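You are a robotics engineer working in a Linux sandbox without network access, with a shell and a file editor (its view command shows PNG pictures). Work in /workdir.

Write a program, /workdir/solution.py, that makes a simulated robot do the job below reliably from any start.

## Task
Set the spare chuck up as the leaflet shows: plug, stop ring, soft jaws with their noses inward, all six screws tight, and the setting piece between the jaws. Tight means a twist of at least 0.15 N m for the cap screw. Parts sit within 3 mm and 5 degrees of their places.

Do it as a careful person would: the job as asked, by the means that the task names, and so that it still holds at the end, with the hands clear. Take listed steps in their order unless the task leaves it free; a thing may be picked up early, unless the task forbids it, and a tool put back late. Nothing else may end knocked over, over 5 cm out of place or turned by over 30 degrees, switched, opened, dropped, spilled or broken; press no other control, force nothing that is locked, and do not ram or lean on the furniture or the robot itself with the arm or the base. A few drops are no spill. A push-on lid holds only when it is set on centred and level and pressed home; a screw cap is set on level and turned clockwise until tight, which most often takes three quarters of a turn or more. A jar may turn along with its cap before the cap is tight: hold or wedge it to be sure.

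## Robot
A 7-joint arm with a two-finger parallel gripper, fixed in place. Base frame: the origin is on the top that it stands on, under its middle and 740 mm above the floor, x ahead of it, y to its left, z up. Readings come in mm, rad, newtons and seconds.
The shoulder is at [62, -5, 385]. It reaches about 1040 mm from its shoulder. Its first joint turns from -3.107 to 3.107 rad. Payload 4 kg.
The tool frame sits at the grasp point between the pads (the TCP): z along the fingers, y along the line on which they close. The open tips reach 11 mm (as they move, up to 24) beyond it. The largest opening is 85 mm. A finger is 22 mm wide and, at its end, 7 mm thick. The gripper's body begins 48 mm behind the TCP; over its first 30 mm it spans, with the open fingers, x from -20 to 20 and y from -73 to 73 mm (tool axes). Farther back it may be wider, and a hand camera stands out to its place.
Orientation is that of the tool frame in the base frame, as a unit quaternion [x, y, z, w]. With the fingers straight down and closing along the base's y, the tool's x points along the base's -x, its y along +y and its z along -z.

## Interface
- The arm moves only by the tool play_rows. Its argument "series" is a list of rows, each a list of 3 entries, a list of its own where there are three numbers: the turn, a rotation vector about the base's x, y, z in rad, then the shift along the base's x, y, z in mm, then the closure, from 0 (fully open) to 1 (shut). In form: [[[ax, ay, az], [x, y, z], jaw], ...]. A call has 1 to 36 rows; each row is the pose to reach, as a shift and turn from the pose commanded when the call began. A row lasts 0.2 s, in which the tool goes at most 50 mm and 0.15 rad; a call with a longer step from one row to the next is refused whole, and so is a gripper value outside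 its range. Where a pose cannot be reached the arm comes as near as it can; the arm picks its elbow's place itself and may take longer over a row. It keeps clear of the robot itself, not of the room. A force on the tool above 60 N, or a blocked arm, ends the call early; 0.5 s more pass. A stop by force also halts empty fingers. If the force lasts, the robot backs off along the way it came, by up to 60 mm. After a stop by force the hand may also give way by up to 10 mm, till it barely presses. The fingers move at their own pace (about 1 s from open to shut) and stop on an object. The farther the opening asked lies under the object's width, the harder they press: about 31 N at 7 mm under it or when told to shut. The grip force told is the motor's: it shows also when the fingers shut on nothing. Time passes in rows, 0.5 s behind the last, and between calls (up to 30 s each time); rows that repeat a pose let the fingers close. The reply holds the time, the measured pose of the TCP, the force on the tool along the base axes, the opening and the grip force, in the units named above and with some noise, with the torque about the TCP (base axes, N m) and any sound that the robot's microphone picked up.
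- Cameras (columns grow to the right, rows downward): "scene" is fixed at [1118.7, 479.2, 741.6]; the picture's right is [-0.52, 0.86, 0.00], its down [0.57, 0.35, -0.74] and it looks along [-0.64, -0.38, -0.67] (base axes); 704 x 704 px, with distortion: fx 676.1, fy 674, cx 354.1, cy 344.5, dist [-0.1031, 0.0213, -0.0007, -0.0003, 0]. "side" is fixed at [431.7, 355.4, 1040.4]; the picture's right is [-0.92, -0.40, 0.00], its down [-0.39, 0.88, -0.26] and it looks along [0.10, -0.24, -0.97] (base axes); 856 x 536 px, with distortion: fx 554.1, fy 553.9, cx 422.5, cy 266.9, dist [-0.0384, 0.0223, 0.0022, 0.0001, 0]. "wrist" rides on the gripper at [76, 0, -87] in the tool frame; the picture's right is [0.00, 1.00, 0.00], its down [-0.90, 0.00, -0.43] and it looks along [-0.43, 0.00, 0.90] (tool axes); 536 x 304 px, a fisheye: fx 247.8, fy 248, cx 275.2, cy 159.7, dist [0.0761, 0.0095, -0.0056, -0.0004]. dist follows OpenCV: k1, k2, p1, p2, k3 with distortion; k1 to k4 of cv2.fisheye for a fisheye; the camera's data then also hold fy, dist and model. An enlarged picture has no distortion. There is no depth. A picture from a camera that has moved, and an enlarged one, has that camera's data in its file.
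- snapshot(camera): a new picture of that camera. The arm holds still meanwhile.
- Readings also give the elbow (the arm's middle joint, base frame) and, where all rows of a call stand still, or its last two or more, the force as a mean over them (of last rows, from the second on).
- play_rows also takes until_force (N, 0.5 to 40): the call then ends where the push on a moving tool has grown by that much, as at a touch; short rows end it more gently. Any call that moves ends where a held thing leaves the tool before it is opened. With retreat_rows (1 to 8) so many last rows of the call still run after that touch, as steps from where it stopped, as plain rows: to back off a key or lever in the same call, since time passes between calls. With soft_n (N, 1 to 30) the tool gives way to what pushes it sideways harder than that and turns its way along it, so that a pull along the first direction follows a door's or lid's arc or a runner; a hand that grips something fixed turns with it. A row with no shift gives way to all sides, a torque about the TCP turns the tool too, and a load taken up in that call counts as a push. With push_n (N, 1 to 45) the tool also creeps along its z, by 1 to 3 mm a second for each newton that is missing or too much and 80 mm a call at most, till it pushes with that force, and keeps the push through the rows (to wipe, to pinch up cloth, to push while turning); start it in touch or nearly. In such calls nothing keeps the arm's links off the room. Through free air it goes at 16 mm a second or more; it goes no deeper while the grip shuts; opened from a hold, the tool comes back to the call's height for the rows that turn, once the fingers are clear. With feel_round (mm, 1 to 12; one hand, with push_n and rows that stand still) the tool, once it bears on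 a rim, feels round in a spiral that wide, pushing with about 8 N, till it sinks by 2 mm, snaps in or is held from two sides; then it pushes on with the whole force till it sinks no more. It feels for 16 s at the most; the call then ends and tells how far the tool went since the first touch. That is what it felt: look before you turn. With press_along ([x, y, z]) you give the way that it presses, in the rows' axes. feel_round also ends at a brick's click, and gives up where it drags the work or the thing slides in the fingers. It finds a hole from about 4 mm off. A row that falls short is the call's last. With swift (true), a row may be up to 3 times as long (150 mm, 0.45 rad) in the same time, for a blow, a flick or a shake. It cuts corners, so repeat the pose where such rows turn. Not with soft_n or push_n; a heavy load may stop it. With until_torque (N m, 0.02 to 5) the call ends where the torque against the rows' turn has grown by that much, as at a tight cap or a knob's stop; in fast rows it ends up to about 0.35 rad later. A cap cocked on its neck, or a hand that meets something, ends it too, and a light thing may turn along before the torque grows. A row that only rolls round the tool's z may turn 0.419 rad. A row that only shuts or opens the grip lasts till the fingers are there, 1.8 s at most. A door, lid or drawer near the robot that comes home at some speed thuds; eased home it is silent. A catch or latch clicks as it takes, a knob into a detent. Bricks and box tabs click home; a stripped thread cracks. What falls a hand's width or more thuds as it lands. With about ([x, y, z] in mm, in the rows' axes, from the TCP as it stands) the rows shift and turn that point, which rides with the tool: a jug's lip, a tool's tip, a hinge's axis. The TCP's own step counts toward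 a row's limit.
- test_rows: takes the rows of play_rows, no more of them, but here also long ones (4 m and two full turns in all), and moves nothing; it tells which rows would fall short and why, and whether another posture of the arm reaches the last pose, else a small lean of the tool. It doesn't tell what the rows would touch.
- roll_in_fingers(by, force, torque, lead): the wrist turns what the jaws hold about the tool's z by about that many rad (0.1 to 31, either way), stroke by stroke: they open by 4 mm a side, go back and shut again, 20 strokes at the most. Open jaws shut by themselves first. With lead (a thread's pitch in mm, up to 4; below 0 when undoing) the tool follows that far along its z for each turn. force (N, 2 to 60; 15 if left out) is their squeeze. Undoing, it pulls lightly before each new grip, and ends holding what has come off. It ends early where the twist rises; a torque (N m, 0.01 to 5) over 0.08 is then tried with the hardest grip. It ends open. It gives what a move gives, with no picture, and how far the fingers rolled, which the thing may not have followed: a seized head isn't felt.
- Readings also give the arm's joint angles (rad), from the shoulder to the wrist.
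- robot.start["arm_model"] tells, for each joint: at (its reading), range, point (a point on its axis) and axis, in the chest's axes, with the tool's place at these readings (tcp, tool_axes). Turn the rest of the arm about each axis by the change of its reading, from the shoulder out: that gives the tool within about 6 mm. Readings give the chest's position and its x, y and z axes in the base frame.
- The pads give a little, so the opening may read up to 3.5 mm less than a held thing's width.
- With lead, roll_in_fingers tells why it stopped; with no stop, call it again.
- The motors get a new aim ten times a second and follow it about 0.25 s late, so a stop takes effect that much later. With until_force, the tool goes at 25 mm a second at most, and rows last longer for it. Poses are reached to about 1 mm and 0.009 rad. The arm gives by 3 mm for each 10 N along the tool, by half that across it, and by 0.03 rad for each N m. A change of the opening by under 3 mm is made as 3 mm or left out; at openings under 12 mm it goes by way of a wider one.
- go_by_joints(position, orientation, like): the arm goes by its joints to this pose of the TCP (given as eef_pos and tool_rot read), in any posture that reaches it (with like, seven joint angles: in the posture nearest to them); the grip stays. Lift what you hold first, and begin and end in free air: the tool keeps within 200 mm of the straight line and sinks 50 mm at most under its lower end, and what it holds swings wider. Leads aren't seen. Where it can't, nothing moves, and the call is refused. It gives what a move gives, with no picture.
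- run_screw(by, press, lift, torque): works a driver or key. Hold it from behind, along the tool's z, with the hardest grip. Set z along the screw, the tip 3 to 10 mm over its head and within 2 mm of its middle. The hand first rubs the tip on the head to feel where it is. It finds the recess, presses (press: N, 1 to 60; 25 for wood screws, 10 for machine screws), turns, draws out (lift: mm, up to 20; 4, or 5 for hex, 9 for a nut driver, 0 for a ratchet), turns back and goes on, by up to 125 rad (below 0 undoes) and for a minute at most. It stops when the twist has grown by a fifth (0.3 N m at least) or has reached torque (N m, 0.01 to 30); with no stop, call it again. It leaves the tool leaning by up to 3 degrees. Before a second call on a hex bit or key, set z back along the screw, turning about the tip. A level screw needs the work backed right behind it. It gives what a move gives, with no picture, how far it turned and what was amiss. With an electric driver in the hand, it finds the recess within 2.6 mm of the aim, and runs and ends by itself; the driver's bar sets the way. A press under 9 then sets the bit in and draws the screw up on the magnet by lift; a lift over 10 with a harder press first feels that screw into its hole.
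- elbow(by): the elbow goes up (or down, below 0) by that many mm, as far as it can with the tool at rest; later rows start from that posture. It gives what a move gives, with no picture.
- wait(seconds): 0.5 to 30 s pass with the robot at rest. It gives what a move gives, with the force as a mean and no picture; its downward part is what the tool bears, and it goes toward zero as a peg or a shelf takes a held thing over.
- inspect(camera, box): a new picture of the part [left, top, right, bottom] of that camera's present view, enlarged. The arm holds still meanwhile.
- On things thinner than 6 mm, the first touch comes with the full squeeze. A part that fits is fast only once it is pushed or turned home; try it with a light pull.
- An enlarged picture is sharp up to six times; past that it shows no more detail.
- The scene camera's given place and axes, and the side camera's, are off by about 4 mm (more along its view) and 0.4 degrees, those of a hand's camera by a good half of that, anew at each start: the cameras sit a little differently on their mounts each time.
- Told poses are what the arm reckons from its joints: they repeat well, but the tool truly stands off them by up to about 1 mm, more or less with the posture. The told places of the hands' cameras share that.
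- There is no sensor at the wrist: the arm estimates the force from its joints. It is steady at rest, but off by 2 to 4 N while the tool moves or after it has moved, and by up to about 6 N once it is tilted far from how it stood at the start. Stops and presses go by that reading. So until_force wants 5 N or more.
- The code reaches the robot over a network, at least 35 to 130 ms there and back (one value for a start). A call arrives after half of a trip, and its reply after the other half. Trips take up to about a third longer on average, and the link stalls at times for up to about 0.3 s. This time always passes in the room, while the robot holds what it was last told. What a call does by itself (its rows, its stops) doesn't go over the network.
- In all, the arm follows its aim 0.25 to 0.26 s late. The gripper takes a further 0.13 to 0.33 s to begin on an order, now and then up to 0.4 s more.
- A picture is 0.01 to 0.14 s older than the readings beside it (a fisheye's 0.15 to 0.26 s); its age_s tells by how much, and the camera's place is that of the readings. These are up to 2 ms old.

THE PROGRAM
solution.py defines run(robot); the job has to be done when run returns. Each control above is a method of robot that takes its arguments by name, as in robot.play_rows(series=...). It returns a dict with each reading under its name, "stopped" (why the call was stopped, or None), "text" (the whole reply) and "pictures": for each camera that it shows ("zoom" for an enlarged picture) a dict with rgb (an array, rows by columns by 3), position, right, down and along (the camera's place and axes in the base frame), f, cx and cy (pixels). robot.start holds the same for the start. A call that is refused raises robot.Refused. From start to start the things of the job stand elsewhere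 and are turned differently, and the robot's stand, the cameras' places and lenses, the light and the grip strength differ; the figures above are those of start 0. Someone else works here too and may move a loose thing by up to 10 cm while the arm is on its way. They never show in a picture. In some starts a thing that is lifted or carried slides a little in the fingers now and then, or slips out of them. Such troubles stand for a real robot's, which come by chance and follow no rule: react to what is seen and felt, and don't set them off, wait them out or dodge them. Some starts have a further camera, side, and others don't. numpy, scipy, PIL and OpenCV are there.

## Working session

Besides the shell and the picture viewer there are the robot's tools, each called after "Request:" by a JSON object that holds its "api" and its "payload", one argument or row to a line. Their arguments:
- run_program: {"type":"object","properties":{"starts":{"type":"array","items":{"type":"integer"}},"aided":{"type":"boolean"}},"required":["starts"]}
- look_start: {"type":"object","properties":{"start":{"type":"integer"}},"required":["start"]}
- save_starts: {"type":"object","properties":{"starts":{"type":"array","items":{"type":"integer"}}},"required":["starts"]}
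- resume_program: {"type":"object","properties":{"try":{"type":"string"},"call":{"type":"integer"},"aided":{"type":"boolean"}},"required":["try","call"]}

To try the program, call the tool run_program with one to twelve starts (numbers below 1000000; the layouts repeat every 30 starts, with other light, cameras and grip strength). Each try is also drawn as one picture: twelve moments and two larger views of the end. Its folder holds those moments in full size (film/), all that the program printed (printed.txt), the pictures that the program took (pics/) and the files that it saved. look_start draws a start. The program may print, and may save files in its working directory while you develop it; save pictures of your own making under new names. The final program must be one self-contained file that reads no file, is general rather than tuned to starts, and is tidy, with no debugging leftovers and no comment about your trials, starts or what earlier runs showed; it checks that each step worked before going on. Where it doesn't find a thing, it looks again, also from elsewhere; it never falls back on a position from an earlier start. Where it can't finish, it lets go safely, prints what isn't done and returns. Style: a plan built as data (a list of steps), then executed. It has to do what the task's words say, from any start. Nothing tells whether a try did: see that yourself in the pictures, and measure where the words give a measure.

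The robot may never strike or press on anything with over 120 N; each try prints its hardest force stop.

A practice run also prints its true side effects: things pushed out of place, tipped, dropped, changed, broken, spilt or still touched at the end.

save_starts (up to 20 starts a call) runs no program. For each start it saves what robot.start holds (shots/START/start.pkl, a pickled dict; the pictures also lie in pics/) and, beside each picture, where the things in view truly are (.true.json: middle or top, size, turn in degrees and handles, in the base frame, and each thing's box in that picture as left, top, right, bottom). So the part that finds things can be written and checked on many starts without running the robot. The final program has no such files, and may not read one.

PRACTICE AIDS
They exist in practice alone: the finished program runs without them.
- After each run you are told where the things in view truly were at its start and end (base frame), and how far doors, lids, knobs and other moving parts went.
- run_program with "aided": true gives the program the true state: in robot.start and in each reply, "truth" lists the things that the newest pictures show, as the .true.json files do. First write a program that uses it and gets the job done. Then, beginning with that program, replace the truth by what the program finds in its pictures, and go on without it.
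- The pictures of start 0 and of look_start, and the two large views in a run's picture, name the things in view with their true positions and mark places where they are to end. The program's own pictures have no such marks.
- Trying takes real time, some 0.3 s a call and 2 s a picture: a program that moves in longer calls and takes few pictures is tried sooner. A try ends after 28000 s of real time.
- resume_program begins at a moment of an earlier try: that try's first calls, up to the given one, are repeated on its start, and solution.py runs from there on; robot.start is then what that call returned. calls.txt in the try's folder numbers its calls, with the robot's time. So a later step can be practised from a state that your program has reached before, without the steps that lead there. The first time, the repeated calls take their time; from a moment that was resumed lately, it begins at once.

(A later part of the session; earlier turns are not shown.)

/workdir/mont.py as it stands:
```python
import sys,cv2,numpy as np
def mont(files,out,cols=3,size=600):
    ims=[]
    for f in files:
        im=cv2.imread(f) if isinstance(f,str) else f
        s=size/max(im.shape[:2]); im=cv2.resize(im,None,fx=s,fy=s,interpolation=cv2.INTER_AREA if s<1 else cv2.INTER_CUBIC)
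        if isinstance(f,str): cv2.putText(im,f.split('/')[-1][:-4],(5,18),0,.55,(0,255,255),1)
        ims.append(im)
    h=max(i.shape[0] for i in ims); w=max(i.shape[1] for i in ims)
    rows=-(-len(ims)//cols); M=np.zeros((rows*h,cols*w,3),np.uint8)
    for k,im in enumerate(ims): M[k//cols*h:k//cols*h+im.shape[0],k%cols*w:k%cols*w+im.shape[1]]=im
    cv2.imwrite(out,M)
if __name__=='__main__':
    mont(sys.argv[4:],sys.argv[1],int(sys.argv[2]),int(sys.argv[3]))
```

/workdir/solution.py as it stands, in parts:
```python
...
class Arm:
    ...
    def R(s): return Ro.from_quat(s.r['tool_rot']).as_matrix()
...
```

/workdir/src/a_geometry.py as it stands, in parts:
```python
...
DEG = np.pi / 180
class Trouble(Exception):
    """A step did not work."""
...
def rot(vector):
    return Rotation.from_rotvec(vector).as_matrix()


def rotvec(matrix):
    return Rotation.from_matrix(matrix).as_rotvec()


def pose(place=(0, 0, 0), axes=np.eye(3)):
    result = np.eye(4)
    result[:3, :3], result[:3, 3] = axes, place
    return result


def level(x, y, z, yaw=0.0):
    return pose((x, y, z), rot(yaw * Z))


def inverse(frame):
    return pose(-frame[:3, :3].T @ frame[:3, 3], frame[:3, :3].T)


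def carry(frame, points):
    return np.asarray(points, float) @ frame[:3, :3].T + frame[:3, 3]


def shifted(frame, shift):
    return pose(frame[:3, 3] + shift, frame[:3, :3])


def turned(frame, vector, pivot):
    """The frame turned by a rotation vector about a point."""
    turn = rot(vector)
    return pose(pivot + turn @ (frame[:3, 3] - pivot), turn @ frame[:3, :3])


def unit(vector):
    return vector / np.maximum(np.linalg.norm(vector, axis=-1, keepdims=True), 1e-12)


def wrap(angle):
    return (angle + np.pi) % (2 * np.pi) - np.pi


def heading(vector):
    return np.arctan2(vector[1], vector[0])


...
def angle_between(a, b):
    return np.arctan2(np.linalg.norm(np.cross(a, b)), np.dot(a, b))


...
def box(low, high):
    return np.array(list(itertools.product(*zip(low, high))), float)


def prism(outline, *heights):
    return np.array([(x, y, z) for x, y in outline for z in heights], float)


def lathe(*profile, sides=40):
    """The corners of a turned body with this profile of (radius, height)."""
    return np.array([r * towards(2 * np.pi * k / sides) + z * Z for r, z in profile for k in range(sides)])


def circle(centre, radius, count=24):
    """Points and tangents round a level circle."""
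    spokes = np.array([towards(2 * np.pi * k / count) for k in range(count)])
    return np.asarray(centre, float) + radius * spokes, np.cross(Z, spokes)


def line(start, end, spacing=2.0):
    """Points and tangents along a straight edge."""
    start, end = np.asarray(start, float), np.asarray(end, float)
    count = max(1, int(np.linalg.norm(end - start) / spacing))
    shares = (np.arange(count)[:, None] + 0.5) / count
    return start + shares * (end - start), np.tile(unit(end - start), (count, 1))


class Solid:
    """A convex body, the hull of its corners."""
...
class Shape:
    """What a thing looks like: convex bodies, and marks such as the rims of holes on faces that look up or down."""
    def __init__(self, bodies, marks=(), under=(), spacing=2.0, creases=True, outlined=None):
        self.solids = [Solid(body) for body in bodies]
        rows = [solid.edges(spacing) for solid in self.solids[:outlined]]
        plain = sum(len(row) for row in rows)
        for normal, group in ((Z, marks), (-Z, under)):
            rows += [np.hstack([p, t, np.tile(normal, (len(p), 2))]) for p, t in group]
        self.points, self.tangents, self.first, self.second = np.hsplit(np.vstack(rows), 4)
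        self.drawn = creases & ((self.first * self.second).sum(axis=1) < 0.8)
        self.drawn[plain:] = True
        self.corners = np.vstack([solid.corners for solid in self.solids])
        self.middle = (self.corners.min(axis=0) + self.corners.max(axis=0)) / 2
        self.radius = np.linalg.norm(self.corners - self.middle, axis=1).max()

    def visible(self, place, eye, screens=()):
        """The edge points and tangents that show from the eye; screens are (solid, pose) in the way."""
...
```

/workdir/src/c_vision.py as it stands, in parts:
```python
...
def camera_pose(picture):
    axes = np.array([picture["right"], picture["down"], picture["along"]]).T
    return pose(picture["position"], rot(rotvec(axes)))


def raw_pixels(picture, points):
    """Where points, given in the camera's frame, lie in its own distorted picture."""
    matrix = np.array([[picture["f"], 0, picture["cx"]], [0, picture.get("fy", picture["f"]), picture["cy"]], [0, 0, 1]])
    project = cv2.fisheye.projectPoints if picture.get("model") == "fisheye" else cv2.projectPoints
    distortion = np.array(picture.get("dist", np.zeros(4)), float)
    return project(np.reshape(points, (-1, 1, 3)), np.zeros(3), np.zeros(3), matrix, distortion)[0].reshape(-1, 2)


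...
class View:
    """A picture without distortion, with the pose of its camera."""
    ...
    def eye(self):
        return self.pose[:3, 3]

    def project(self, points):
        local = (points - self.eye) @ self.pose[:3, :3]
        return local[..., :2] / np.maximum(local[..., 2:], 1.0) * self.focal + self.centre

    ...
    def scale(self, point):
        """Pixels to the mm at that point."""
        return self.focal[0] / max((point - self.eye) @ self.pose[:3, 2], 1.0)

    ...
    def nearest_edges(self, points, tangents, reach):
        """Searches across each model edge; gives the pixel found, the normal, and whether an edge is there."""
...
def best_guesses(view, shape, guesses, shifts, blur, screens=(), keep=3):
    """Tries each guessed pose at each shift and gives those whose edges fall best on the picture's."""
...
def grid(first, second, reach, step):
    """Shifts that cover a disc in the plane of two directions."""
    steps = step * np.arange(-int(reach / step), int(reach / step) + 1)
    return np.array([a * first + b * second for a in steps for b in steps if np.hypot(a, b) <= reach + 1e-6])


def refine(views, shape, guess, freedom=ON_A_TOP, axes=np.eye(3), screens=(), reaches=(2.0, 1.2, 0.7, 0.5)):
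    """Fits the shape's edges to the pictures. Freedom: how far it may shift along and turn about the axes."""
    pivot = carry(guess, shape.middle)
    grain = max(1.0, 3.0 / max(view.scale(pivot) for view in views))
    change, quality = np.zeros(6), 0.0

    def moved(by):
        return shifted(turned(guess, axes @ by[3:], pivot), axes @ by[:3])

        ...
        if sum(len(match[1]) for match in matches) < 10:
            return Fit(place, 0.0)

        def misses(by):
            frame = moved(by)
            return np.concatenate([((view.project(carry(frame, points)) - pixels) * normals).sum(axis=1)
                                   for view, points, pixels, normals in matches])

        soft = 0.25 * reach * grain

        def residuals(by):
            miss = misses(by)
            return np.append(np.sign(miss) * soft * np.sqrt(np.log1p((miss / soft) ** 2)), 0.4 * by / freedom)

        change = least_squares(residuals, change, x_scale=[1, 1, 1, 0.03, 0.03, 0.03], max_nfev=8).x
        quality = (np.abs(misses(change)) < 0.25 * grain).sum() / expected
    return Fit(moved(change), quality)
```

```bash
cd /workdir; cat > src/b_things.py <<'E'

# ---------------------------------------------------------------- the things of the job

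FACE, MASTER_TOP, JAW_TOP = 71.0, 79.0, 107.0      # heights on the chuck
JAW_RADIUS = 57.8                                  # from the chuck's axis to the middle of a seated jaw
JAW_HOLES = (-12.0, 16.0)                          # along a jaw, whose nose points to -x
THIRDS = [2 * np.pi * k / 3 for k in range(3)]
BLOCK_HOLES = [(x, y) for x in (-32, 0, 32) for y in (-18, 18)]
HOLE_FLOOR = 6.0                                   # of the holes in the screw block and in the key's stand


def thrice(marks):
    return [(points @ rot(third * Z).T, tangents @ rot(third * Z).T) for third in THIRDS for points, tangents in marks]


def arc(radius, height, start, end):
    points, tangents = circle((0, 0, height), radius, 90)
    kept = slice(round(start / 4), round(end / 4))
    return points[kept], tangents[kept]


def rounded_box(low, high, radius):
    bulges = [unit(np.array(way, float)) for way in itertools.product((0, 1), repeat=3) if any(way)]
    return np.vstack([box(np.add(low, radius * (1 - bulge)), np.subtract(high, radius * (1 - bulge))) for bulge in bulges])


CHUCK_BODIES = [lathe((85, 10), (85, FACE - 2), (83, FACE))] + [
    box((JAW_RADIUS - 30, -15, FACE), (JAW_RADIUS + 30, 15, MASTER_TOP)) @ rot(third * Z).T for third in THIRDS]
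CHUCK_MARKS = ([circle((JAW_RADIUS + x, 0, MASTER_TOP), 4.0, 20) for x in JAW_HOLES]
               + [line((JAW_RADIUS + a, y, MASTER_TOP), (JAW_RADIUS + b, y, MASTER_TOP), 3)
                  for y in (-15, 15) for a, b in ((-28, -3), (8, 29))]
               + [line((JAW_RADIUS + 30, 5 * y, MASTER_TOP), (JAW_RADIUS + 30, 15 * y, MASTER_TOP), 3) for y in (-1, 1)]
               + [circle((-66.1, 0, FACE + 0.5), 3.85, 16), arc(83, FACE, 20, 100)])
CHUCK = Shape(CHUCK_BODIES, thrice(CHUCK_MARKS + [arc(24, FACE, 0, 120)]), outlined=0)
PLATE = Shape([box((-100, -100, 0), (100, 100, 10)), CHUCK_BODIES[0]], spacing=5, outlined=1)
BLOCK = Shape([box((-57, -32, 0), (57, 32, 22))], spacing=3)
KEY_STAND = Shape([box((-28, -22, 0), (28, 22, 40))], [circle((0, 0, 40), 4.6, 20)])

# A grip: the pads close on `point` across `width`, with their lowest corner `floor` above the part's foot.
# `ways` are the headings of the closing line in the part's frame, or None where any will do.
Grip = namedtuple("Grip", "point width floor ways")
# `turns` is the number of turns about its own z that leave the part as it was; 0 for a round one.
Kind = namedtuple("Kind", "name shape colour turns grips")

JAW_OUTLINE = [(30, -15), (30, 15), (-22, 15), (-30, 7), (-30, -7), (-22, -15)]
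PLUG = Kind("plug", Shape([lathe((22.5, 0), (23, 0.5), (23, 14.5), (22.5, 15)), lathe((8, 15), (8, 29), (7, 30), sides=24)]),
            "black", 0, [Grip((0, 0, 24), 16, 17, None)])
RING = Kind("stop ring", Shape([lathe((24, 0), (25, 1), (25, 15), (24, 16))], [circle((0, 0, 16), 9.3)], [circle((0, 0, 0), 9.3)]),
            "red", 0, [Grip((0, 0, 11), 50, 4, None)])
JAW = Kind("soft jaw", Shape([prism(JAW_OUTLINE, 0, 28)], [circle((x, 0, 28), 7.8) for x in JAW_HOLES],
                             [circle((x, 0, 0), 4.5, 16) for x in JAW_HOLES]),
           "steel", 1, [Grip((1, 0, 18), 30, 6, (np.pi / 2, -np.pi / 2)), Grip((0, 0, 20), 60, 11, (0, np.pi))])
SCREW = Kind("screw", Shape([lathe((6.5, 25), (6.5, 32.3), (5.8, 33), sides=32), lathe((3.3, 0), (4, 0.7), (4, 25), sides=24)],
                            [circle((0, 0, 33), 3.3, 18)], spacing=1.0),
             "black", 0, [Grip((0, 0, 29.5), 13, 24.5, None)])
PIECE = Kind("setting piece", Shape([lathe((26, 0), (27.5, 1.5), (27.5, 38.5), (26, 40))]),
             "brass", 0, [Grip((0, 0, 31), 55, 22, None)])
KEY = Kind("key", Shape([rounded_box((-38, -9, 98), (38, 9, 116), 4), lathe((3.46, 0), (3.46, 98), sides=6)], creases=False),
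           "orange", 2, [Grip((0, 0, 107), 18, 94, (np.pi / 2, -np.pi / 2))])

E
sed -i 's/rows = \[solid.edges(spacing) for solid in self.solids\[:outlined\]\]/rows = [solid.edges(spacing) for solid in self.solids[:outlined]]/' src/a_geometry.py
cat > src/d_arm.py <<'E'

# ---------------------------------------------------------------- the arm

FINGERS_DOWN = np.diag([-1.0, 1.0, -1.0])
ROBOT_STAND = [box((-112, -127, 66), (112, 217, 102)), lathe((112, 0), (112, 70), sides=16),
               lathe((52, 100), (52, 440), sides=12) + (60, 0, 0), lathe((55, 100), (55, 1200), sides=12) + (-50, 165, 0)]


def tip_reach(opening):
    """How far the finger tips stand beyond the TCP; they swing on links of 57 mm."""
    return np.sqrt(57.15 ** 2 - (opening / 2 - 5) ** 2) - 32.7


def hand_axes(yaw, tilt=0.0):
    """Fingers down and the camera looking along yaw; a tilt leans the fingers to the camera's side."""
    return rot(yaw * Z) @ FINGERS_DOWN @ rot(tilt * Y)


def skin(low, high, spacing):
    """Points on the faces of a box."""
    ticks = [np.linspace(a, b, int(np.ceil(abs(b - a) / spacing)) + 1) for a, b in zip(low, high)]
    points = np.array(list(itertools.product(*ticks)))
    return points[((points == low) | (points == high)).any(axis=1)]


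HAND_BODY = np.vstack([skin((-20, -73, -80), (20, 73, -48), 16), skin((-44, -24, -115), (-20, 24, -70), 14),
                       skin((64, -15, -120), (100, 15, -82), 13), skin((30, -48, -175), (74, 48, -140), 16),
                       lathe(*[(41, z) for z in range(-92, -210, -14)], sides=16),
                       lathe(*[(52, z) for z in range(-210, -340, -30)], sides=12)])
PAD = np.vstack([skin((-11, 0, -18), (11, 7, 0), 5.5), skin((-12, 0, -38), (12, 12, -22), 8)])
KNUCKLE = skin((-19, 2, -62), (19, 31, -41), 12)


def finger_points(opening):
    one = np.vstack([PAD, KNUCKLE]) + (0, opening / 2, tip_reach(opening))
    return np.vstack([one, one * (1, -1, 1)])


def finger_screens(opening, tool):
    """The fingers as bodies that hide things from the hand's camera."""
    one = np.vstack([box((-11.5, 0.1, -38), (11.5, 7.5, 0.5)), box((-13, 3, -50), (13, 14, -30))]) + (0, opening / 2, tip_reach(opening))
    return [(Solid(one * (1, side, 1)), tool) for side in (1, -1)]


class Linkage:
    """The arm as shoulder, elbow and wrist, for planning."""

    def __init__(self, start):
        model = start["arm_model"]
        points = np.array(model["point"])
        self.shoulder = start["chest position"] + points[0] * (1, 1, 0) + points[1] * Z
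        self.upper, self.fore, self.hand = (np.linalg.norm(b - a) for a, b in
                                            ((points[1], points[3]), (points[3], points[5]), (points[5], model["tcp"])))
        self.low, self.high = np.array(model["range"]).T

    def forward(self, joints):
        upper = Rotation.from_euler("ZY", joints[:2]).as_matrix()
        fore = upper @ Rotation.from_euler("ZY", (-joints[2], joints[3])).as_matrix()
        hand = fore @ Rotation.from_euler("ZYZ", (-joints[4], joints[5], np.pi - joints[6])).as_matrix()
        return pose(self.shoulder + self.upper * upper[:, 2] + self.fore * fore[:, 2] + self.hand * hand[:, 2], hand)

    def posture(self, tool, spare=3.0):
        """Joint angles for the pose with the elbow as nearly on top as may be, or None if it is out of reach."""
        wrist = tool[:3, 3] - self.hand * tool[:3, 2] - self.shoulder
        span = np.linalg.norm(wrist)
        longest, shortest = (np.hypot(self.upper + self.fore * np.cos(bend), self.fore * np.sin(bend))
                             for bend in (self.low[3], self.high[3]))
        if not shortest + spare < span < longest - spare:
            return None
        bend = np.arccos((span ** 2 - self.upper ** 2 - self.fore ** 2) / (2 * self.upper * self.fore))
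        lift = np.arctan2(self.fore * np.sin(bend), self.upper + self.fore * np.cos(bend))
        on_top = rot(lift * unit(np.cross(wrist, Z))) @ unit(wrist)
        for swivel in (0, 0.25, -0.25, 0.5, -0.5):
            elbow = rot(swivel * unit(wrist)) @ on_top
            first = heading(elbow), angle_between(Z, elbow)
            upper = Rotation.from_euler("ZY", first).as_matrix()
            third = -heading(upper.T @ (wrist - self.upper * elbow))
            rest = (upper @ Rotation.from_euler("ZY", (-third, bend)).as_matrix()).T @ tool[:3, :3]
            fifth, sixth = heading(rest[:, 2]), angle_between(Z, rest[:, 2])
            if abs(fifth) > np.pi / 2:
                fifth, sixth = wrap(fifth + np.pi), -sixth
            last = heading((Rotation.from_euler("ZY", (fifth, sixth)).as_matrix().T @ rest)[:, 0])
            joints = np.array([*first, third, bend, -fifth, sixth, wrap(np.pi - last)])
            margin = np.array([0.1, 0.1, 0.1, 0, 0.1, 0.1, 0.2])
            if (joints > self.low + margin).all() and (joints < self.high - margin).all():
                return joints
        return None


class Arm:
    """Moves to absolute poses and takes pictures."""

    def __init__(self, robot):
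        self.robot = robot
        self.linkage = Linkage(robot.start)
        self.cameras = robot.start["pictures"]
        self.take(robot.start)
        self.mount = inverse(self.tool) @ camera_pose(self.cameras["wrist"])
        self.correction = np.eye(4)
        self.closure = 1 - min(self.opening / 85, 1)

    def take(self, reading):
        self.reading = reading
        self.tool = pose(reading["eef_pos"], Rotation.from_quat(reading["tool_rot"]).as_matrix())
        self.joints = np.array(reading["joint angles"])
        self.opening = reading["grip_width"]
        self.settled = False

    def call(self, control, **arguments):
        try:
            self.take(getattr(self.robot, control)(**arguments))
        except self.robot.Refused as refusal:
            raise Trouble(f"the robot refused {control}: {refusal}") from None
        return self.reading["stopped"]

    def move(self, goal, speed=150, rests=0, **options):
        """Goes straight to a pose; gives the reason if it was stopped on the way."""
        shift, turn = goal[:3, 3] - self.tool[:3, 3], rotvec(goal[:3, :3] @ self.tool[:3, :3].T)
        count = int(np.ceil(max(np.linalg.norm(shift) / (0.2 * speed), np.linalg.norm(turn) / 0.1, 1)))
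        calls = -(-count // 32)
        count = -(-count // calls)
        shares = [min(row / count, 1) / calls for row in range(1, count + rests + 1)]
        rows = [[(share * turn).tolist(), (share * shift).tolist(), self.closure] for share in shares]
        for _ in range(calls):
            stopped = self.call("play_rows", series=rows, **options)
            if stopped:
                return stopped
        self.settled = rests > 0
        return None

    def swing_to(self, goal, joints):
        quaternion = Rotation.from_matrix(goal[:3, :3]).as_quat()
        return self.call("go_by_joints", position=goal[:3, 3].tolist(), orientation=quaternion.tolist(), like=joints.tolist())

    def grip(self, opening):
        self.closure = float(np.clip(1 - opening / 85, 0, 1))
        self.call("play_rows", series=[[[0, 0, 0], [0, 0, 0], self.closure]])
        self.settled = True

    def rest(self):
        self.call("wait", seconds=0.5)
        self.settled = True

    def look(self, point, radius, camera="wrist"):
        """An enlarged picture of a ball round the point, or None if the camera does not see it."""
        picture = self.cameras[camera]
        if not self.settled:
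            self.rest()
        local = carry(inverse(self.tool @ self.mount if camera == "wrist" else camera_pose(picture)), point)
        pixel, size = raw_pixels(picture, local)[0], np.array(picture["rgb"].shape[1::-1])
        half = max(picture["f"] * np.arctan2(radius, np.linalg.norm(local)), 30)
        low, high = np.maximum(pixel - half, 0), np.minimum(pixel + half, size)
        if local[2] < 10 or (high - low < 0.8 * half).any():
            return None
        reply = self.robot.inspect(camera=camera, box=[int(edge) for edge in (*low, *high)])
        if camera != "wrist":
            return View(reply["pictures"]["zoom"])
        view = View(reply["pictures"]["zoom"], self.correction)
        self.tool = view.told @ inverse(self.mount)
        return view


def calibrate(views, chuck):
    """Fits the chuck's pose and the true place of the hand's camera to pictures from several sides."""
    freedom = np.array([20, 20, 0.02, 0.004, 0.004, 0.5, 3, 3, 3, 0.006, 0.006, 0.006])
    change = np.zeros(12)

    def apply(by):
        correction = pose(by[6:9], rot(by[9:]))
        for view in views:
            view.pose = view.told @ correction
        return shifted(turned(chuck, by[3:6], carry(chuck, FACE * Z)), by[:3]), correction

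    for reach in (4.0, 3.0, 2.0, 1.2, 0.8, 0.8):
        place, matches, expected = apply(change)[0], [], 0
        for view in views:
            points, tangents = CHUCK.visible(place, view.eye)
            pixels, normals, found = view.nearest_edges(carry(place, points), tangents @ place[:3, :3].T, reach)
            matches.append((view, points[found], pixels[found], normals[found] / view.scale(carry(place, FACE * Z))))
            expected += len(points)

        def misses(by):
            frame = apply(by)[0]
            return np.concatenate([((view.project(carry(frame, points)) - pixels) * normals).sum(axis=1)
                                   for view, points, pixels, normals in matches])

        change = least_squares(lambda by: np.append(softened(misses(by), 0.25 * reach), 0.4 * by / freedom), change,
                               x_scale=[1, 1, 1, 0.01, 0.01, 0.01] * 2, max_nfev=10).x
    quality = (np.abs(misses(change)) < 0.4).sum() / expected
    return (*apply(change), quality)

E
python3 - <<'E'
s=open('/workdir/src/c_vision.py').read()
s=s.replace('''        soft = 0.25 * reach * grain

        def residuals(by):
            miss = misses(by)
            return np.append(np.sign(miss) * soft * np.sqrt(np.log1p((miss / soft) ** 2)), 0.4 * by / freedom)

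        change = least_squares(residuals, change, x_scale=[1, 1, 1, 0.03, 0.03, 0.03], max_nfev=8).x
''','''        change = least_squares(lambda by: np.append(softened(misses(by), 0.25 * reach * grain), 0.4 * by / freedom), change,
                               x_scale=[1, 1, 1, 0.03, 0.03, 0.03], max_nfev=8).x
''')
s=s.replace('''def refine(''','''def softened(misses, scale):
    """Residuals in which stray edges count for little."""
    return np.sign(misses) * scale * np.sqrt(np.log1p((misses / scale) ** 2))


def refine(''')
open('/workdir/src/c_vision.py','w').write(s)
E
cat > src/x_dev.py <<'E'

# dev hooks
import pickle, time
np.set_printoptions(precision=2, suppress=True, linewidth=170)
_count = [0]
def overlay(v, sh, T, screens=(), k=1.0):
    im = cv2.resize((255*(v.rgb[:, :, ::-1]/255.)**.7).astype(np.uint8), None, fx=k, fy=k, interpolation=cv2.INTER_CUBIC)
    for u in (v.project(carry(T, sh.visible(T, v.eye, screens)[0]))+.5)*k-.5:
        cv2.circle(im, tuple(int(x) for x in np.clip(np.round(u), -9999, 9999)), 1, (0, 255, 0), -1)
    return im
def show(tag, v, sh, T, screens=()):
    _count[0] += 1
    cv2.imwrite('o%03d_%s.jpg' % (_count[0], tag.replace(' ', '_')), overlay(v, sh, T, screens))
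    return _count[0]
def brief(T): return '%s rv%s' % (T[:3, 3].round(2), np.degrees(rotvec(T[:3, :3])).round(1))
E
cat > exp1.py <<'E'

def run(robot):
    a=Arm(robot); K=a.linkage; keep=[]
    def st(t): r=a.reading; print(t,r['time_s'],r['eef_pos'],r['force'],r['moment'],r['grip_width'],r['gripper_force'],r['stopped'],[l for l in r['text'].split('\n') if 'sound' in l or 'hear' in l])
    def J(T): 
        q=K.posture(T); 
        if q is None: print('unreachable',brief(T)); raise Trouble('reach')
        a.swing_to(T,q)
    def grasp(P,g,yaw,tilt):
        c=carry(P,g.point); R=hand_axes(yaw,tilt); depth=(c[2]-P[2,3]-g.floor-11*abs(np.sin(tilt)))/np.cos(tilt)
        return pose(c-(tip_reach(g.width)-depth)*R[:,2],R)
    C=level(521,-10,0,-np.pi/2); V=[]
    for yaw in (-60,-140,-220,-300):
        J(pose(carry(C,[0,0,175]),hand_axes(yaw*DEG))); V.append(a.look(carry(C,[0,0,75]),95))
    C,a.correction,q=calibrate(V,C); print('chuck',brief(C),brief(a.correction),q)
    def inhand(kind,held,tag):
        P=a.tool@held; v=a.look(carry(P,kind.shape.middle),kind.shape.radius+8); P=a.tool@held; S=finger_screens(a.opening,a.tool)
        f=refine([v],kind.shape,P,np.array([3,.7,3,.02,.1,.02]),a.tool[:3,:3],S); show(tag,v,kind.shape,f.pose,S)
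        keep.append((tag,kind.name,v.told,v.pose,v.focal,v.centre,v.rgb,a.tool,a.opening,P,f.pose))
        print(' inhand',tag,a.tool[:3,:3].T@(carry(f.pose,kind.shape.middle)-carry(P,kind.shape.middle)),np.degrees(a.tool[:3,:3].T@rotvec(f.pose[:3,:3]@P[:3,:3].T)),round(f.quality,2))
        return inverse(a.tool)@f.pose
    def job(kind,P,yaw,tilt,seat,pyaw,above=0.,stop=-2):
        g=kind.grips[0]; G=grasp(P,g,yaw,tilt)
        a.grip(g.width+(8 if kind is SCREW else 14))
        J(pose(G[:3,3]-G[:3,2]*(150-G[2,3]),G[:3,:3])); a.move(shifted(G,-45*G[:3,2]),rests=2)
        v=a.look(carry(P,kind.shape.middle),kind.shape.radius+8); S=finger_screens(a.opening,a.tool)
        if kind is SCREW: S+=[(BLOCK.solids[0],level(305,115,0))]
        f=refine([v],kind.shape,best_guesses(v,kind.shape,[P],grid(X,Y,4,.5),.6,S)[0],screens=S); show('see'+kind.name,v,kind.shape,f.pose,S); print(kind.name,brief(f.pose),round(f.quality,2))
        if kind.turns==1: yaw+=wrap(heading(f.pose[:3,0])-heading(P[:3,0]))
        P=f.pose; G=grasp(P,g,yaw,tilt)
        a.move(shifted(G,-12*G[:3,2])); a.move(G,until_force=8); st(' down'); print('  err',a.tool[:3,3]-G[:3,3])
        a.grip(0); st(' grip'); held=inverse(a.tool)@P
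        a.move(shifted(a.tool,25*Z),speed=80); st(' lift'); a.move(shifted(a.tool,-G[:3,2]*(160-a.tool[2,3])),rests=2)
        held=inhand(kind,held,'lifted')
        if kind.turns==0: seat=pose(seat[:3,3],rot((pyaw-yaw)*Z)@level(0,0,0,heading(P[:3,0]))[:3,:3])
        goal=seat@inverse(held); J(shifted(goal,(175-goal[2,3])*Z)); a.move(shifted(goal,above*Z),rests=2)
        held=inhand(kind,held,'hover'); goal=seat@inverse(held)
        a.move(shifted(goal,(above-3)*Z),rests=1); print('  err',a.tool[:3,3]-goal[:3,3])
        a.move(shifted(goal,stop*Z),speed=25,until_force=10); st(' in'); print('  err',a.tool[:3,3]-goal[:3,3])
        inhand(kind,held,'in'); st(' rest')
        a.grip(g.width+7); st(' open'); a.move(shifted(a.tool,50*Z),rests=2)
        v=a.look(carry(seat,kind.shape.middle),kind.shape.radius+15)
        S=finger_screens(a.opening,a.tool)+[(s,C) for s in CHUCK.solids]+placed
        f=refine([v],kind.shape,seat,np.array([3,3,3,.05,.05,.05]),screens=S); show('set'+kind.name,v,kind.shape,f.pose,S)
        print(' seated',brief(inverse(seat)@f.pose),round(f.quality,2))
        placed.extend((s,seat) for s in kind.shape.solids)
        a.move(shifted(a.tool,(185-a.tool[2,3])*Z))
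    placed=[]
    try:
        job(PLUG,level(823,75,0),-174*DEG,20*DEG,C@level(0,0,56),-90*DEG,above=30)
        job(RING,level(865,-51,0),-184*DEG,22*DEG,C@level(0,0,71),-90*DEG,above=22,stop=5)
        for (x,y,yaw,hy),k in zip(((718,111,-165,-165),(754,25,96,-84),(708,-164,11,-169)),(0,1,2)):
            job(JAW,level(x,y,0,yaw*DEG),hy*DEG,0,C@level(0,0,0,THIRDS[k])@level(JAW_RADIUS,0,MASTER_TOP),0,above=12)
        for k,(x,y) in enumerate(((337,133),(337,97))):
            job(SCREW,level(x,y,6),-90*DEG,0,C@level(JAW_RADIUS+JAW_HOLES[k],0,JAW_TOP-23),-90*DEG,above=32,stop=0)
    finally:
        pickle.dump((keep,C,a.correction),open('keep.pkl','wb'))
E
cat src/[a-d]_*.py src/x_dev.py exp1.py > solution.py; python3 - <<'E'
import pickle,numpy as np
exec(open('/workdir/solution.py').read())
d=pickle.load(open('/workdir/shots/0/start.pkl','rb'));K=Linkage(d);print(K.shoulder,K.upper,K.fore,K.hand,K.forward(np.array(d['joint angles'])))
for yaw in (0,-60,-180,60):
    T=pose([500,50,100],hand_axes(yaw*DEG,.2));q=K.posture(T);print(q,abs(K.forward(q)-T).max())
print(len(HAND_BODY),len(finger_points(20)))
E
```

```text
[ 59.9   0.2 384.8] 420.7938450120201 314.44625931945825 309.5002100160838 [[ -1.     0.    -0.   512.68]
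 [  0.     1.     0.   290.14]
 [  0.     0.    -1.   300.04]
 [  0.     0.     0.     1.  ]]
[-0.1   0.89 -0.32  1.65  0.3   0.85  2.79] 1.7053025658242404e-13
[-0.01  0.82  0.    1.78 -0.28  0.67  2.33] 3.410605131648481e-13
[ 0.13  0.72  0.    2.08  0.19  0.14 -0.31] 1.1368683772161603e-13
[ 0.22  0.83  0.    1.74  0.22  0.72 -2.49] 1.1368683772161603e-13
532 308
```

Request:
{"api": "run_program", "payload": {
  "starts": [0]
}}

```text
start 0: the program ran to its end; ended at 222 s after 159 calls; force stops 0; side effects: none; picture: runs/006_start0/film.png
truly, at the start (base frame, mm): bore plug middle [823.0, 75.0, 15.0], turned 31.0 degrees; stop ring middle [865.0, -51.0, 8.0], turned -35.0 degrees; setting piece middle [207.0, 50.0, 20.0], turned -21.0 degrees; soft jaw middle [718.0, 111.0, 14.0], turned -165.0 degrees; soft jaw middle [754.0, 25.0, 14.0], turned 96.0 degrees; soft jaw middle [708.0, -164.0, 14.0], turned 11.0 degrees; cap screw middle [337.0, 133.0, 23.0], turned 0.0 degrees; cap screw middle [305.0, 133.0, 23.0], turned 0.0 degrees; cap screw middle [273.0, 133.0, 23.0], turned 0.0 degrees; cap screw middle [337.0, 97.0, 23.0], turned 0.0 degrees; cap screw middle [305.0, 97.0, 23.0], turned 0.0 degrees; cap screw middle [273.0, 97.0, 23.0], turned 0.0 degrees; t-handle hex key middle [320.0, -50.0, 64.0], turned 180.0 degrees
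truly, at the end (base frame, mm): bore plug middle [520.0, -10.0, 69.0], turned 115.0 degrees; stop ring middle [520.0, -10.0, 78.0], turned 62.0 degrees; setting piece middle [207.0, 50.0, 20.0], turned -21.0 degrees; soft jaw middle [520.0, -68.0, 93.0], turned -90.0 degrees; soft jaw middle [575.0, 21.0, 96.0], turned 30.0 degrees; soft jaw middle [470.0, 19.0, 93.0], turned 150.0 degrees; cap screw middle [520.0, -56.0, 95.0], turned 0.0 degrees; cap screw middle [305.0, 133.0, 23.0], turned 0.0 degrees; cap screw middle [273.0, 133.0, 23.0], turned 0.0 degrees; cap screw middle [520.0, -84.0, 95.0], turned -1.0 degrees; cap screw middle [305.0, 97.0, 23.0], turned 0.0 degrees; cap screw middle [273.0, 97.0, 23.0], turned 0.0 degrees; t-handle hex key middle [320.0, -50.0, 64.0], turned 180.0 degrees; leaflet middle [410.0, -316.0, 133.0], turned -176.0 degrees
]
  err [0.84 0.26 0.08]
 grip 156.1 [709.4, -163.9, 29.8] [0.0, 0.4, 0.7] [0.13, -0.02, -0.08] 30.0 31.1 None []
 lift 157.1 [708.7, -163.2, 54.6] [-0.9, -0.9, -1.5] [0.2, -0.15, 0.08] 30.0 30.7 None []
 inhand lifted [-2.28  0.85 -0.16] [0.12 0.17 0.03] 0.91
 inhand hover [ 0.   -0.04 -0.02] [ 0.12 -0.22 -0.02] 0.89
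  err [-0.16 -0.41  9.53]
 in 169.6 [468.1, 19.9, 108.8] [-0.7, -1.6, 2.5] [0.12, -0.05, 0.02] 30.0 31.1 None []
  err [ 0.84 -0.41 -0.17]
 inhand in [ 0.12 -0.02 -0.14] [0.18 0.01 0.06] 0.85
 rest 170.6 [468.1, 19.9, 108.8] [-1.5, -1.1, 3.4] [0.12, -0.07, 0.01] 30.0 30.9 None []
 open 172.4 [468.0, 19.9, 108.7] [-1.1, -0.6, 0.5] [0.2, -0.09, 0.01] 36.6 0.1 None []
 seated [-0.24  0.09 -0.39] rv[ 0.6  0.2 -0.2] 0.89
screw [338.4  132.73   6.15] rv[-0.  0. -1.] 0.62
 down 184.3 [337.8, 132.4, 55.9] [-0.4, -1.0, 0.5] [0.16, -0.05, -0.02] 20.7 0.0 None []
  err [-0.6  -0.33  0.82]
 grip 185.7 [337.7, 132.7, 55.9] [-0.3, -0.9, 0.7] [0.14, -0.04, -0.01] 13.3 30.3 None []
 lift 186.7 [337.9, 132.6, 80.7] [-0.7, 0.8, -1.2] [-0.03, -0.2, 0.06] 13.3 30.2 None []
 inhand lifted [ 1.57 -0.23 -2.69] [ 1.34  6.06 -0.04] 0.73
 inhand hover [-0.75 -0.05  0.68] [ 0.42 -1.11  0.01] 0.66
  err [-0.54 -1.62 29.34]
 in 194.6 [519.4, -54.2, 132.3] [-0.8, -0.3, 4.1] [0.16, 0.14, -0.09] 13.3 30.9 None []
  err [-0.04 -0.32  0.64]
 inhand in [-0.12  0.03 -0.9 ] [-0.18 -4.32 -0.01] 0.56
 rest 195.7 [519.4, -54.1, 132.3] [-0.6, -0.2, 4.0] [0.17, 0.16, -0.09] 13.3 31.1 None []
 open 197.0 [519.7, -54.1, 132.3] [0.8, -0.9, 3.3] [0.25, 0.14, -0.03] 20.4 0.1 None []
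 seated [ 0.56  0.69 -1.3 ] rv[-1.4 -1.2  0. ] 0.66
screw [338.42  96.86   6.14] rv[-0.   0.  -0.3] 0.6
 down 205.9 [338.4, 96.3, 55.5] [-0.3, 0.5, 0.1] [0.0, -0.08, -0.12] 20.4 0.1 None []
  err [-0.02 -0.57  0.43]
 grip 207.3 [338.3, 96.3, 55.5] [0.0, 0.2, -0.3] [0.01, -0.03, -0.1] 13.3 31.2 None []
 lift 208.2 [339.0, 97.1, 80.2] [1.0, 0.5, -1.7] [0.0, 0.19, -0.01] 13.3 31.3 None []
 inhand lifted [-0.49  0.09 -2.32] [ 2.25 -1.63  0.01] 0.78
 inhand hover [ 0.17  0.02 -0.36] [ 0.1  -0.04 -0.02] 0.85
  err [-0.2  -1.54 29.09]
 in 216.6 [519.5, -84.9, 131.9] [-1.3, 0.1, 4.4] [0.12, 0.1, -0.1] 13.3 30.3 None []
  err [ 0.2  -0.04  1.29]
 inhand in [ 0.53 -0.06 -0.63] [0.11 0.45 0.  ] 0.59
 rest 217.7 [519.5, -84.9, 131.9] [-1.4, 0.1, 4.3] [0.14, 0.1, -0.11] 13.3 31.0 None []
 open 219.4 [519.5, -84.9, 132.0] [0.1, -0.8, 0.8] [0.27, 0.04, -0.07] 19.6 0.1 None []
 seated [0.26 1.4  0.42] rv[-0.9 -0.3  0.2] 0.68
```

```bash
cd /workdir; R=$(ls -d runs/* | tail -1); echo $R; cat $R/printed.txt | cut -c1-170; python3 mont.py tmp/a.png 7 285 $R/o*.jpg
```

```text
runs/006_start0
chuck [520.98  -9.91   0.  ] rv[  0.   -0.  -90.2] [0.21 0.84 1.82] rv[0.1 0.  0. ] 0.8133802816901409
plug [824.78  74.25   0.58] rv[0.  0.  0.7] 0.78
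 down 33.9 [817.1, 73.1, 43.2] [-1.9, -0.5, -0.8] [0.23, -0.22, 0.14] 30.3 0.1 None []
  err [-0.57 -0.39 -1.05]
 grip 35.2 [817.1, 73.1, 43.5] [-1.8, -0.5, -0.8] [0.25, -0.26, 0.14] 15.9 31.0 None []
 lift 36.2 [817.1, 72.8, 68.9] [-1.3, -0.6, -2.4] [0.2, -0.24, -0.03] 15.9 30.8 None []
 inhand lifted [-1.41  0.75 -1.69] [-0.46 -2.82 -0.17] 0.64
 inhand hover [-1.19  0.23  0.84] [0.51 2.1  0.19] 0.8
  err [-0.38 -2.09 26.57]
 in 49.5 [520.6, -16.4, 97.5] [-3.0, -2.8, 0.5] [-0.11, -0.26, -0.15] 15.9 30.5 None []
  err [ 0.32 -1.09 -1.43]
 inhand in [ 1.63 -0.02 -2.33] [ 0.18 -0.92  0.08] 0.63
 rest 50.6 [520.6, -16.4, 97.5] [-2.9, -2.7, 0.3] [-0.09, -0.24, -0.14] 15.9 31.0 None []
 open 52.0 [519.8, -14.6, 96.4] [-1.4, -0.5, 0.5] [-0.08, -0.18, -0.17] 23.3 0.1 None []
 seated [ 0.88 -0.36  2.56] rv[-0.1  1.  -0.2] 0.55
stop ring [865.78 -51.83   0.43] rv[ 0.   0.  -0.1] 1.0
 down 67.1 [858.9, -51.2, 28.0] [-1.6, 0.0, -0.8] [0.01, -0.26, 0.15] 64.0 0.0 None []
  err [-0.25  0.17  0.13]
 grip 69.0 [858.7, -51.4, 28.0] [-1.9, 0.0, -0.7] [0.02, -0.27, 0.15] 50.0 30.7 None []
 lift 70.0 [859.1, -51.3, 53.2] [-1.3, -0.9, -1.7] [0.31, -0.03, 0.09] 50.0 30.4 None []
 inhand lifted [-2.21  0.78 -0.54] [ 0.12 -0.32  0.16] 0.84
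 inhand hover [ 0.19  0.04 -0.26] [-0.01  1.14 -0.  ] 0.8
  err [-0.35 -1.54 18.73]
 in 82.8 [519.7, -15.4, 103.8] [-0.3, -2.2, -0.5] [0.15, -0.28, -0.2] 50.0 30.6 None []
  err [-0.45 -0.84  5.13]
 inhand in [-0.78  0.04  0.57] [-0.08 -3.45  0.05] 0.77
 rest 83.9 [519.6, -15.4, 103.8] [0.2, -2.9, -0.9] [0.14, -0.29, -0.2] 50.0 30.4 None []
 open 85.2 [519.3, -14.6, 103.7] [-1.3, -0.8, -0.8] [0.21, -0.29, -0.21] 57.4 0.1 None []
 seated [-0.17 -0.28  0.62] rv[-0.6  2.   0. ] 0.68
soft jaw [718.52 110.62  -0.14] rv[   0.     0.  -165.6] 0.85
 down 99.6 [717.5, 110.4, 29.4] [-1.4, -0.6, 0.0] [0.15, -0.35, -0.02] 44.0 0.1 None []
  err [-0.05  0.03 -0.03]
 grip 101.0 [717.3, 110.5, 29.2] [-1.4, -0.5, 0.2] [0.16, -0.34, -0.01] 30.0 30.4 None []
 lift 102.0 [717.5, 110.5, 54.1] [-0.5, -0.8, -1.0] [0.22, -0.04, 0.04] 30.0 31.1 None []
 inhand lifted [-2.06  0.62 -0.61] [0.2  0.54 0.11] 0.83
 inhand hover [-0.09 -0.    0.05] [-0.03 -0.11  0.09] 0.93
  err [-0.26 -1.13  9.64]
 in 113.1 [520.0, -68.5, 108.2] [-1.7, -2.3, 5.4] [0.26, 0.04, 0.13] 30.0 31.0 None []
  err [ 0.04 -1.83  0.44]
 inhand in [ 0.02  0.   -0.24] [ 0.02 -0.09  0.02] 0.86
 rest 114.2 [520.0, -68.5, 108.2] [-1.6, -2.4, 5.4] [0.26, 0.04, 0.14] 30.0 30.7 None []
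 open 116.4 [520.1, -68.5, 108.2] [-0.5, -0.5, 0.3] [0.15, -0.05, 0.08] 36.6 0.0 None []
 seated [0.19 0.51 0.05] rv[-0.2  0.5 -0.5] 0.86
soft jaw [755.04  24.43  -0.08] rv[ 0.   0.  95.7] 0.9
 down 127.3 [754.7, 26.2, 29.7] [-0.3, 0.1, 0.2] [0.08, -0.08, -0.07] 43.7 0.1 None []
  err [-0.25  0.77  0.21]
 grip 128.8 [754.7, 25.9, 29.3] [-0.2, -0.9, -0.6] [0.26, -0.01, -0.09] 30.0 31.1 None []
 lift 130.5 [754.5, 26.0, 54.4] [-0.5, 0.3, -1.2] [0.09, -0.07, 0.05] 30.0 31.1 None []
 inhand lifted [-1.41  0.65  0.02] [0.11 0.32 0.09] 0.87
 inhand hover [ 0.08  0.03 -0.08] [ 0.13 -0.34 -0.06] 0.91
  err [-1.27 -1.36  8.87]
 in 141.0 [574.1, 20.4, 111.1] [-2.8, -1.5, 7.6] [0.22, 0.03, -0.06] 30.0 31.1 None []
  err [ 1.03 -0.66  2.77]
 inhand in [ 0.06 -0.04 -0.05] [ 0.15  0.08 -0.03] 0.89
 rest 142.1 [574.1, 20.4, 111.1] [-2.7, -1.5, 7.5] [0.24, 0.01, -0.06] 30.0 30.7 None []
 open 144.2 [574.2, 20.4, 111.1] [-0.4, -0.6, -0.3] [0.23, -0.05, -0.05] 36.6 0.0 None []
 seated [ 0.72  0.56 -2.26] rv[ 2.7 -1.7  1.3] 0.45
soft jaw [ 707.88 -164.14   -0.35] rv[ 0.  -0.  10.7] 0.9
 down 154.2 [709.7, -163.7, 29.3] [0.0, -0.6, 1.1] [0.16, -0.02, -0.06] 43.7 0.0 None []
  err [0.84 0.26 0.08]
 grip 156.1 [709.4, -163.9, 29.8] [0.0, 0.4, 0.7] [0.13, -0.02, -0.08] 30.0 31.1 None []
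 lift 157.1 [708.7, -163.2, 54.6] [-0.9, -0.9, -1.5] [0.2, -0.15, 0.08] 30.0 30.7 None []
 inhand lifted [-2.28  0.85 -0.16] [0.12 0.17 0.03] 0.91
 inhand hover [ 0.   -0.04 -0.02] [ 0.12 -0.22 -0.02] 0.89
  err [-0.16 -0.41  9.53]
 in 169.6 [468.1, 19.9, 108.8] [-0.7, -1.6, 2.5] [0.12, -0.05, 0.02] 30.0 31.1 None []
  err [ 0.84 -0.41 -0.17]
 inhand in [ 0.12 -0.02 -0.14] [0.18 0.01 0.06] 0.85
 rest 170.6 [468.1, 19.9, 108.8] [-1.5, -1.1, 3.4] [0.12, -0.07, 0.01] 30.0 30.9 None []
 open 172.4 [468.0, 19.9, 108.7] [-1.1, -0.6, 0.5] [0.2, -0.09, 0.01] 36.6 0.1 None []
 seated [-0.24  0.09 -0.39] rv[ 0.6  0.2 -0.2] 0.89
screw [338.4  132.73   6.15] rv[-0.  0. -1.] 0.62
 down 184.3 [337.8, 132.4, 55.9] [-0.4, -1.0, 0.5] [0.16, -0.05, -0.02] 20.7 0.0 None []
  err [-0.6  -0.33  0.82]
 grip 185.7 [337.7, 132.7, 55.9] [-0.3, -0.9, 0.7] [0.14, -0.04, -0.01] 13.3 30.3 None []
 lift 186.7 [337.9, 132.6, 80.7] [-0.7, 0.8, -1.2] [-0.03, -0.2, 0.06] 13.3 30.2 None []
 inhand lifted [ 1.57 -0.23 -2.69] [ 1.34  6.06 -0.04] 0.73
 inhand hover [-0.75 -0.05  0.68] [ 0.42 -1.11  0.01] 0.66
  err [-0.54 -1.62 29.34]
 in 194.6 [519.4, -54.2, 132.3] [-0.8, -0.3, 4.1] [0.16, 0.14, -0.09] 13.3 30.9 None []
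  err [-0.04 -0.32  0.64]
 inhand in [-0.12  0.03 -0.9 ] [-0.18 -4.32 -0.01] 0.56
 rest 195.7 [519.4, -54.1, 132.3] [-0.6, -0.2, 4.0] [0.17, 0.16, -0.09] 13.3 31.1 None []
 open 197.0 [519.7, -54.1, 132.3] [0.8, -0.9, 3.3] [0.25, 0.14, -0.03] 20.4 0.1 None []
 seated [ 0.56  0.69 -1.3 ] rv[-1.4 -1.2  0. ] 0.66
screw [338.42  96.86   6.14] rv[-0.   0.  -0.3] 0.6
 down 205.9 [338.4, 96.3, 55.5] [-0.3, 0.5, 0.1] [0.0, -0.08, -0.12] 20.4 0.1 None []
  err [-0.02 -0.57  0.43]
 grip 207.3 [338.3, 96.3, 55.5] [0.0, 0.2, -0.3] [0.01, -0.03, -0.1] 13.3 31.2 None []
 lift 208.2 [339.0, 97.1, 80.2] [1.0, 0.5, -1.7] [0.0, 0.19, -0.01] 13.3 31.3 None []
 inhand lifted [-0.49  0.09 -2.32] [ 2.25 -1.63  0.01] 0.78
 inhand hover [ 0.17  0.02 -0.36] [ 0.1  -0.04 -0.02] 0.85
  err [-0.2  -1.54 29.09]
 in 216.6 [519.5, -84.9, 131.9] [-1.3, 0.1, 4.4] [0.12, 0.1, -0.1] 13.3 30.3 None []
  err [ 0.2  -0.04  1.29]
 inhand in [ 0.53 -0.06 -0.63] [0.11 0.45 0.  ] 0.59
 rest 217.7 [519.5, -84.9, 131.9] [-1.4, 0.1, 4.3] [0.14, 0.1, -0.11] 13.3 31.0 None []
 open 219.4 [519.5, -84.9, 132.0] [0.1, -0.8, 0.8] [0.27, 0.04, -0.07] 19.6 0.1 None []
 seated [0.26 1.4  0.42] rv[-0.9 -0.3  0.2] 0.68
```

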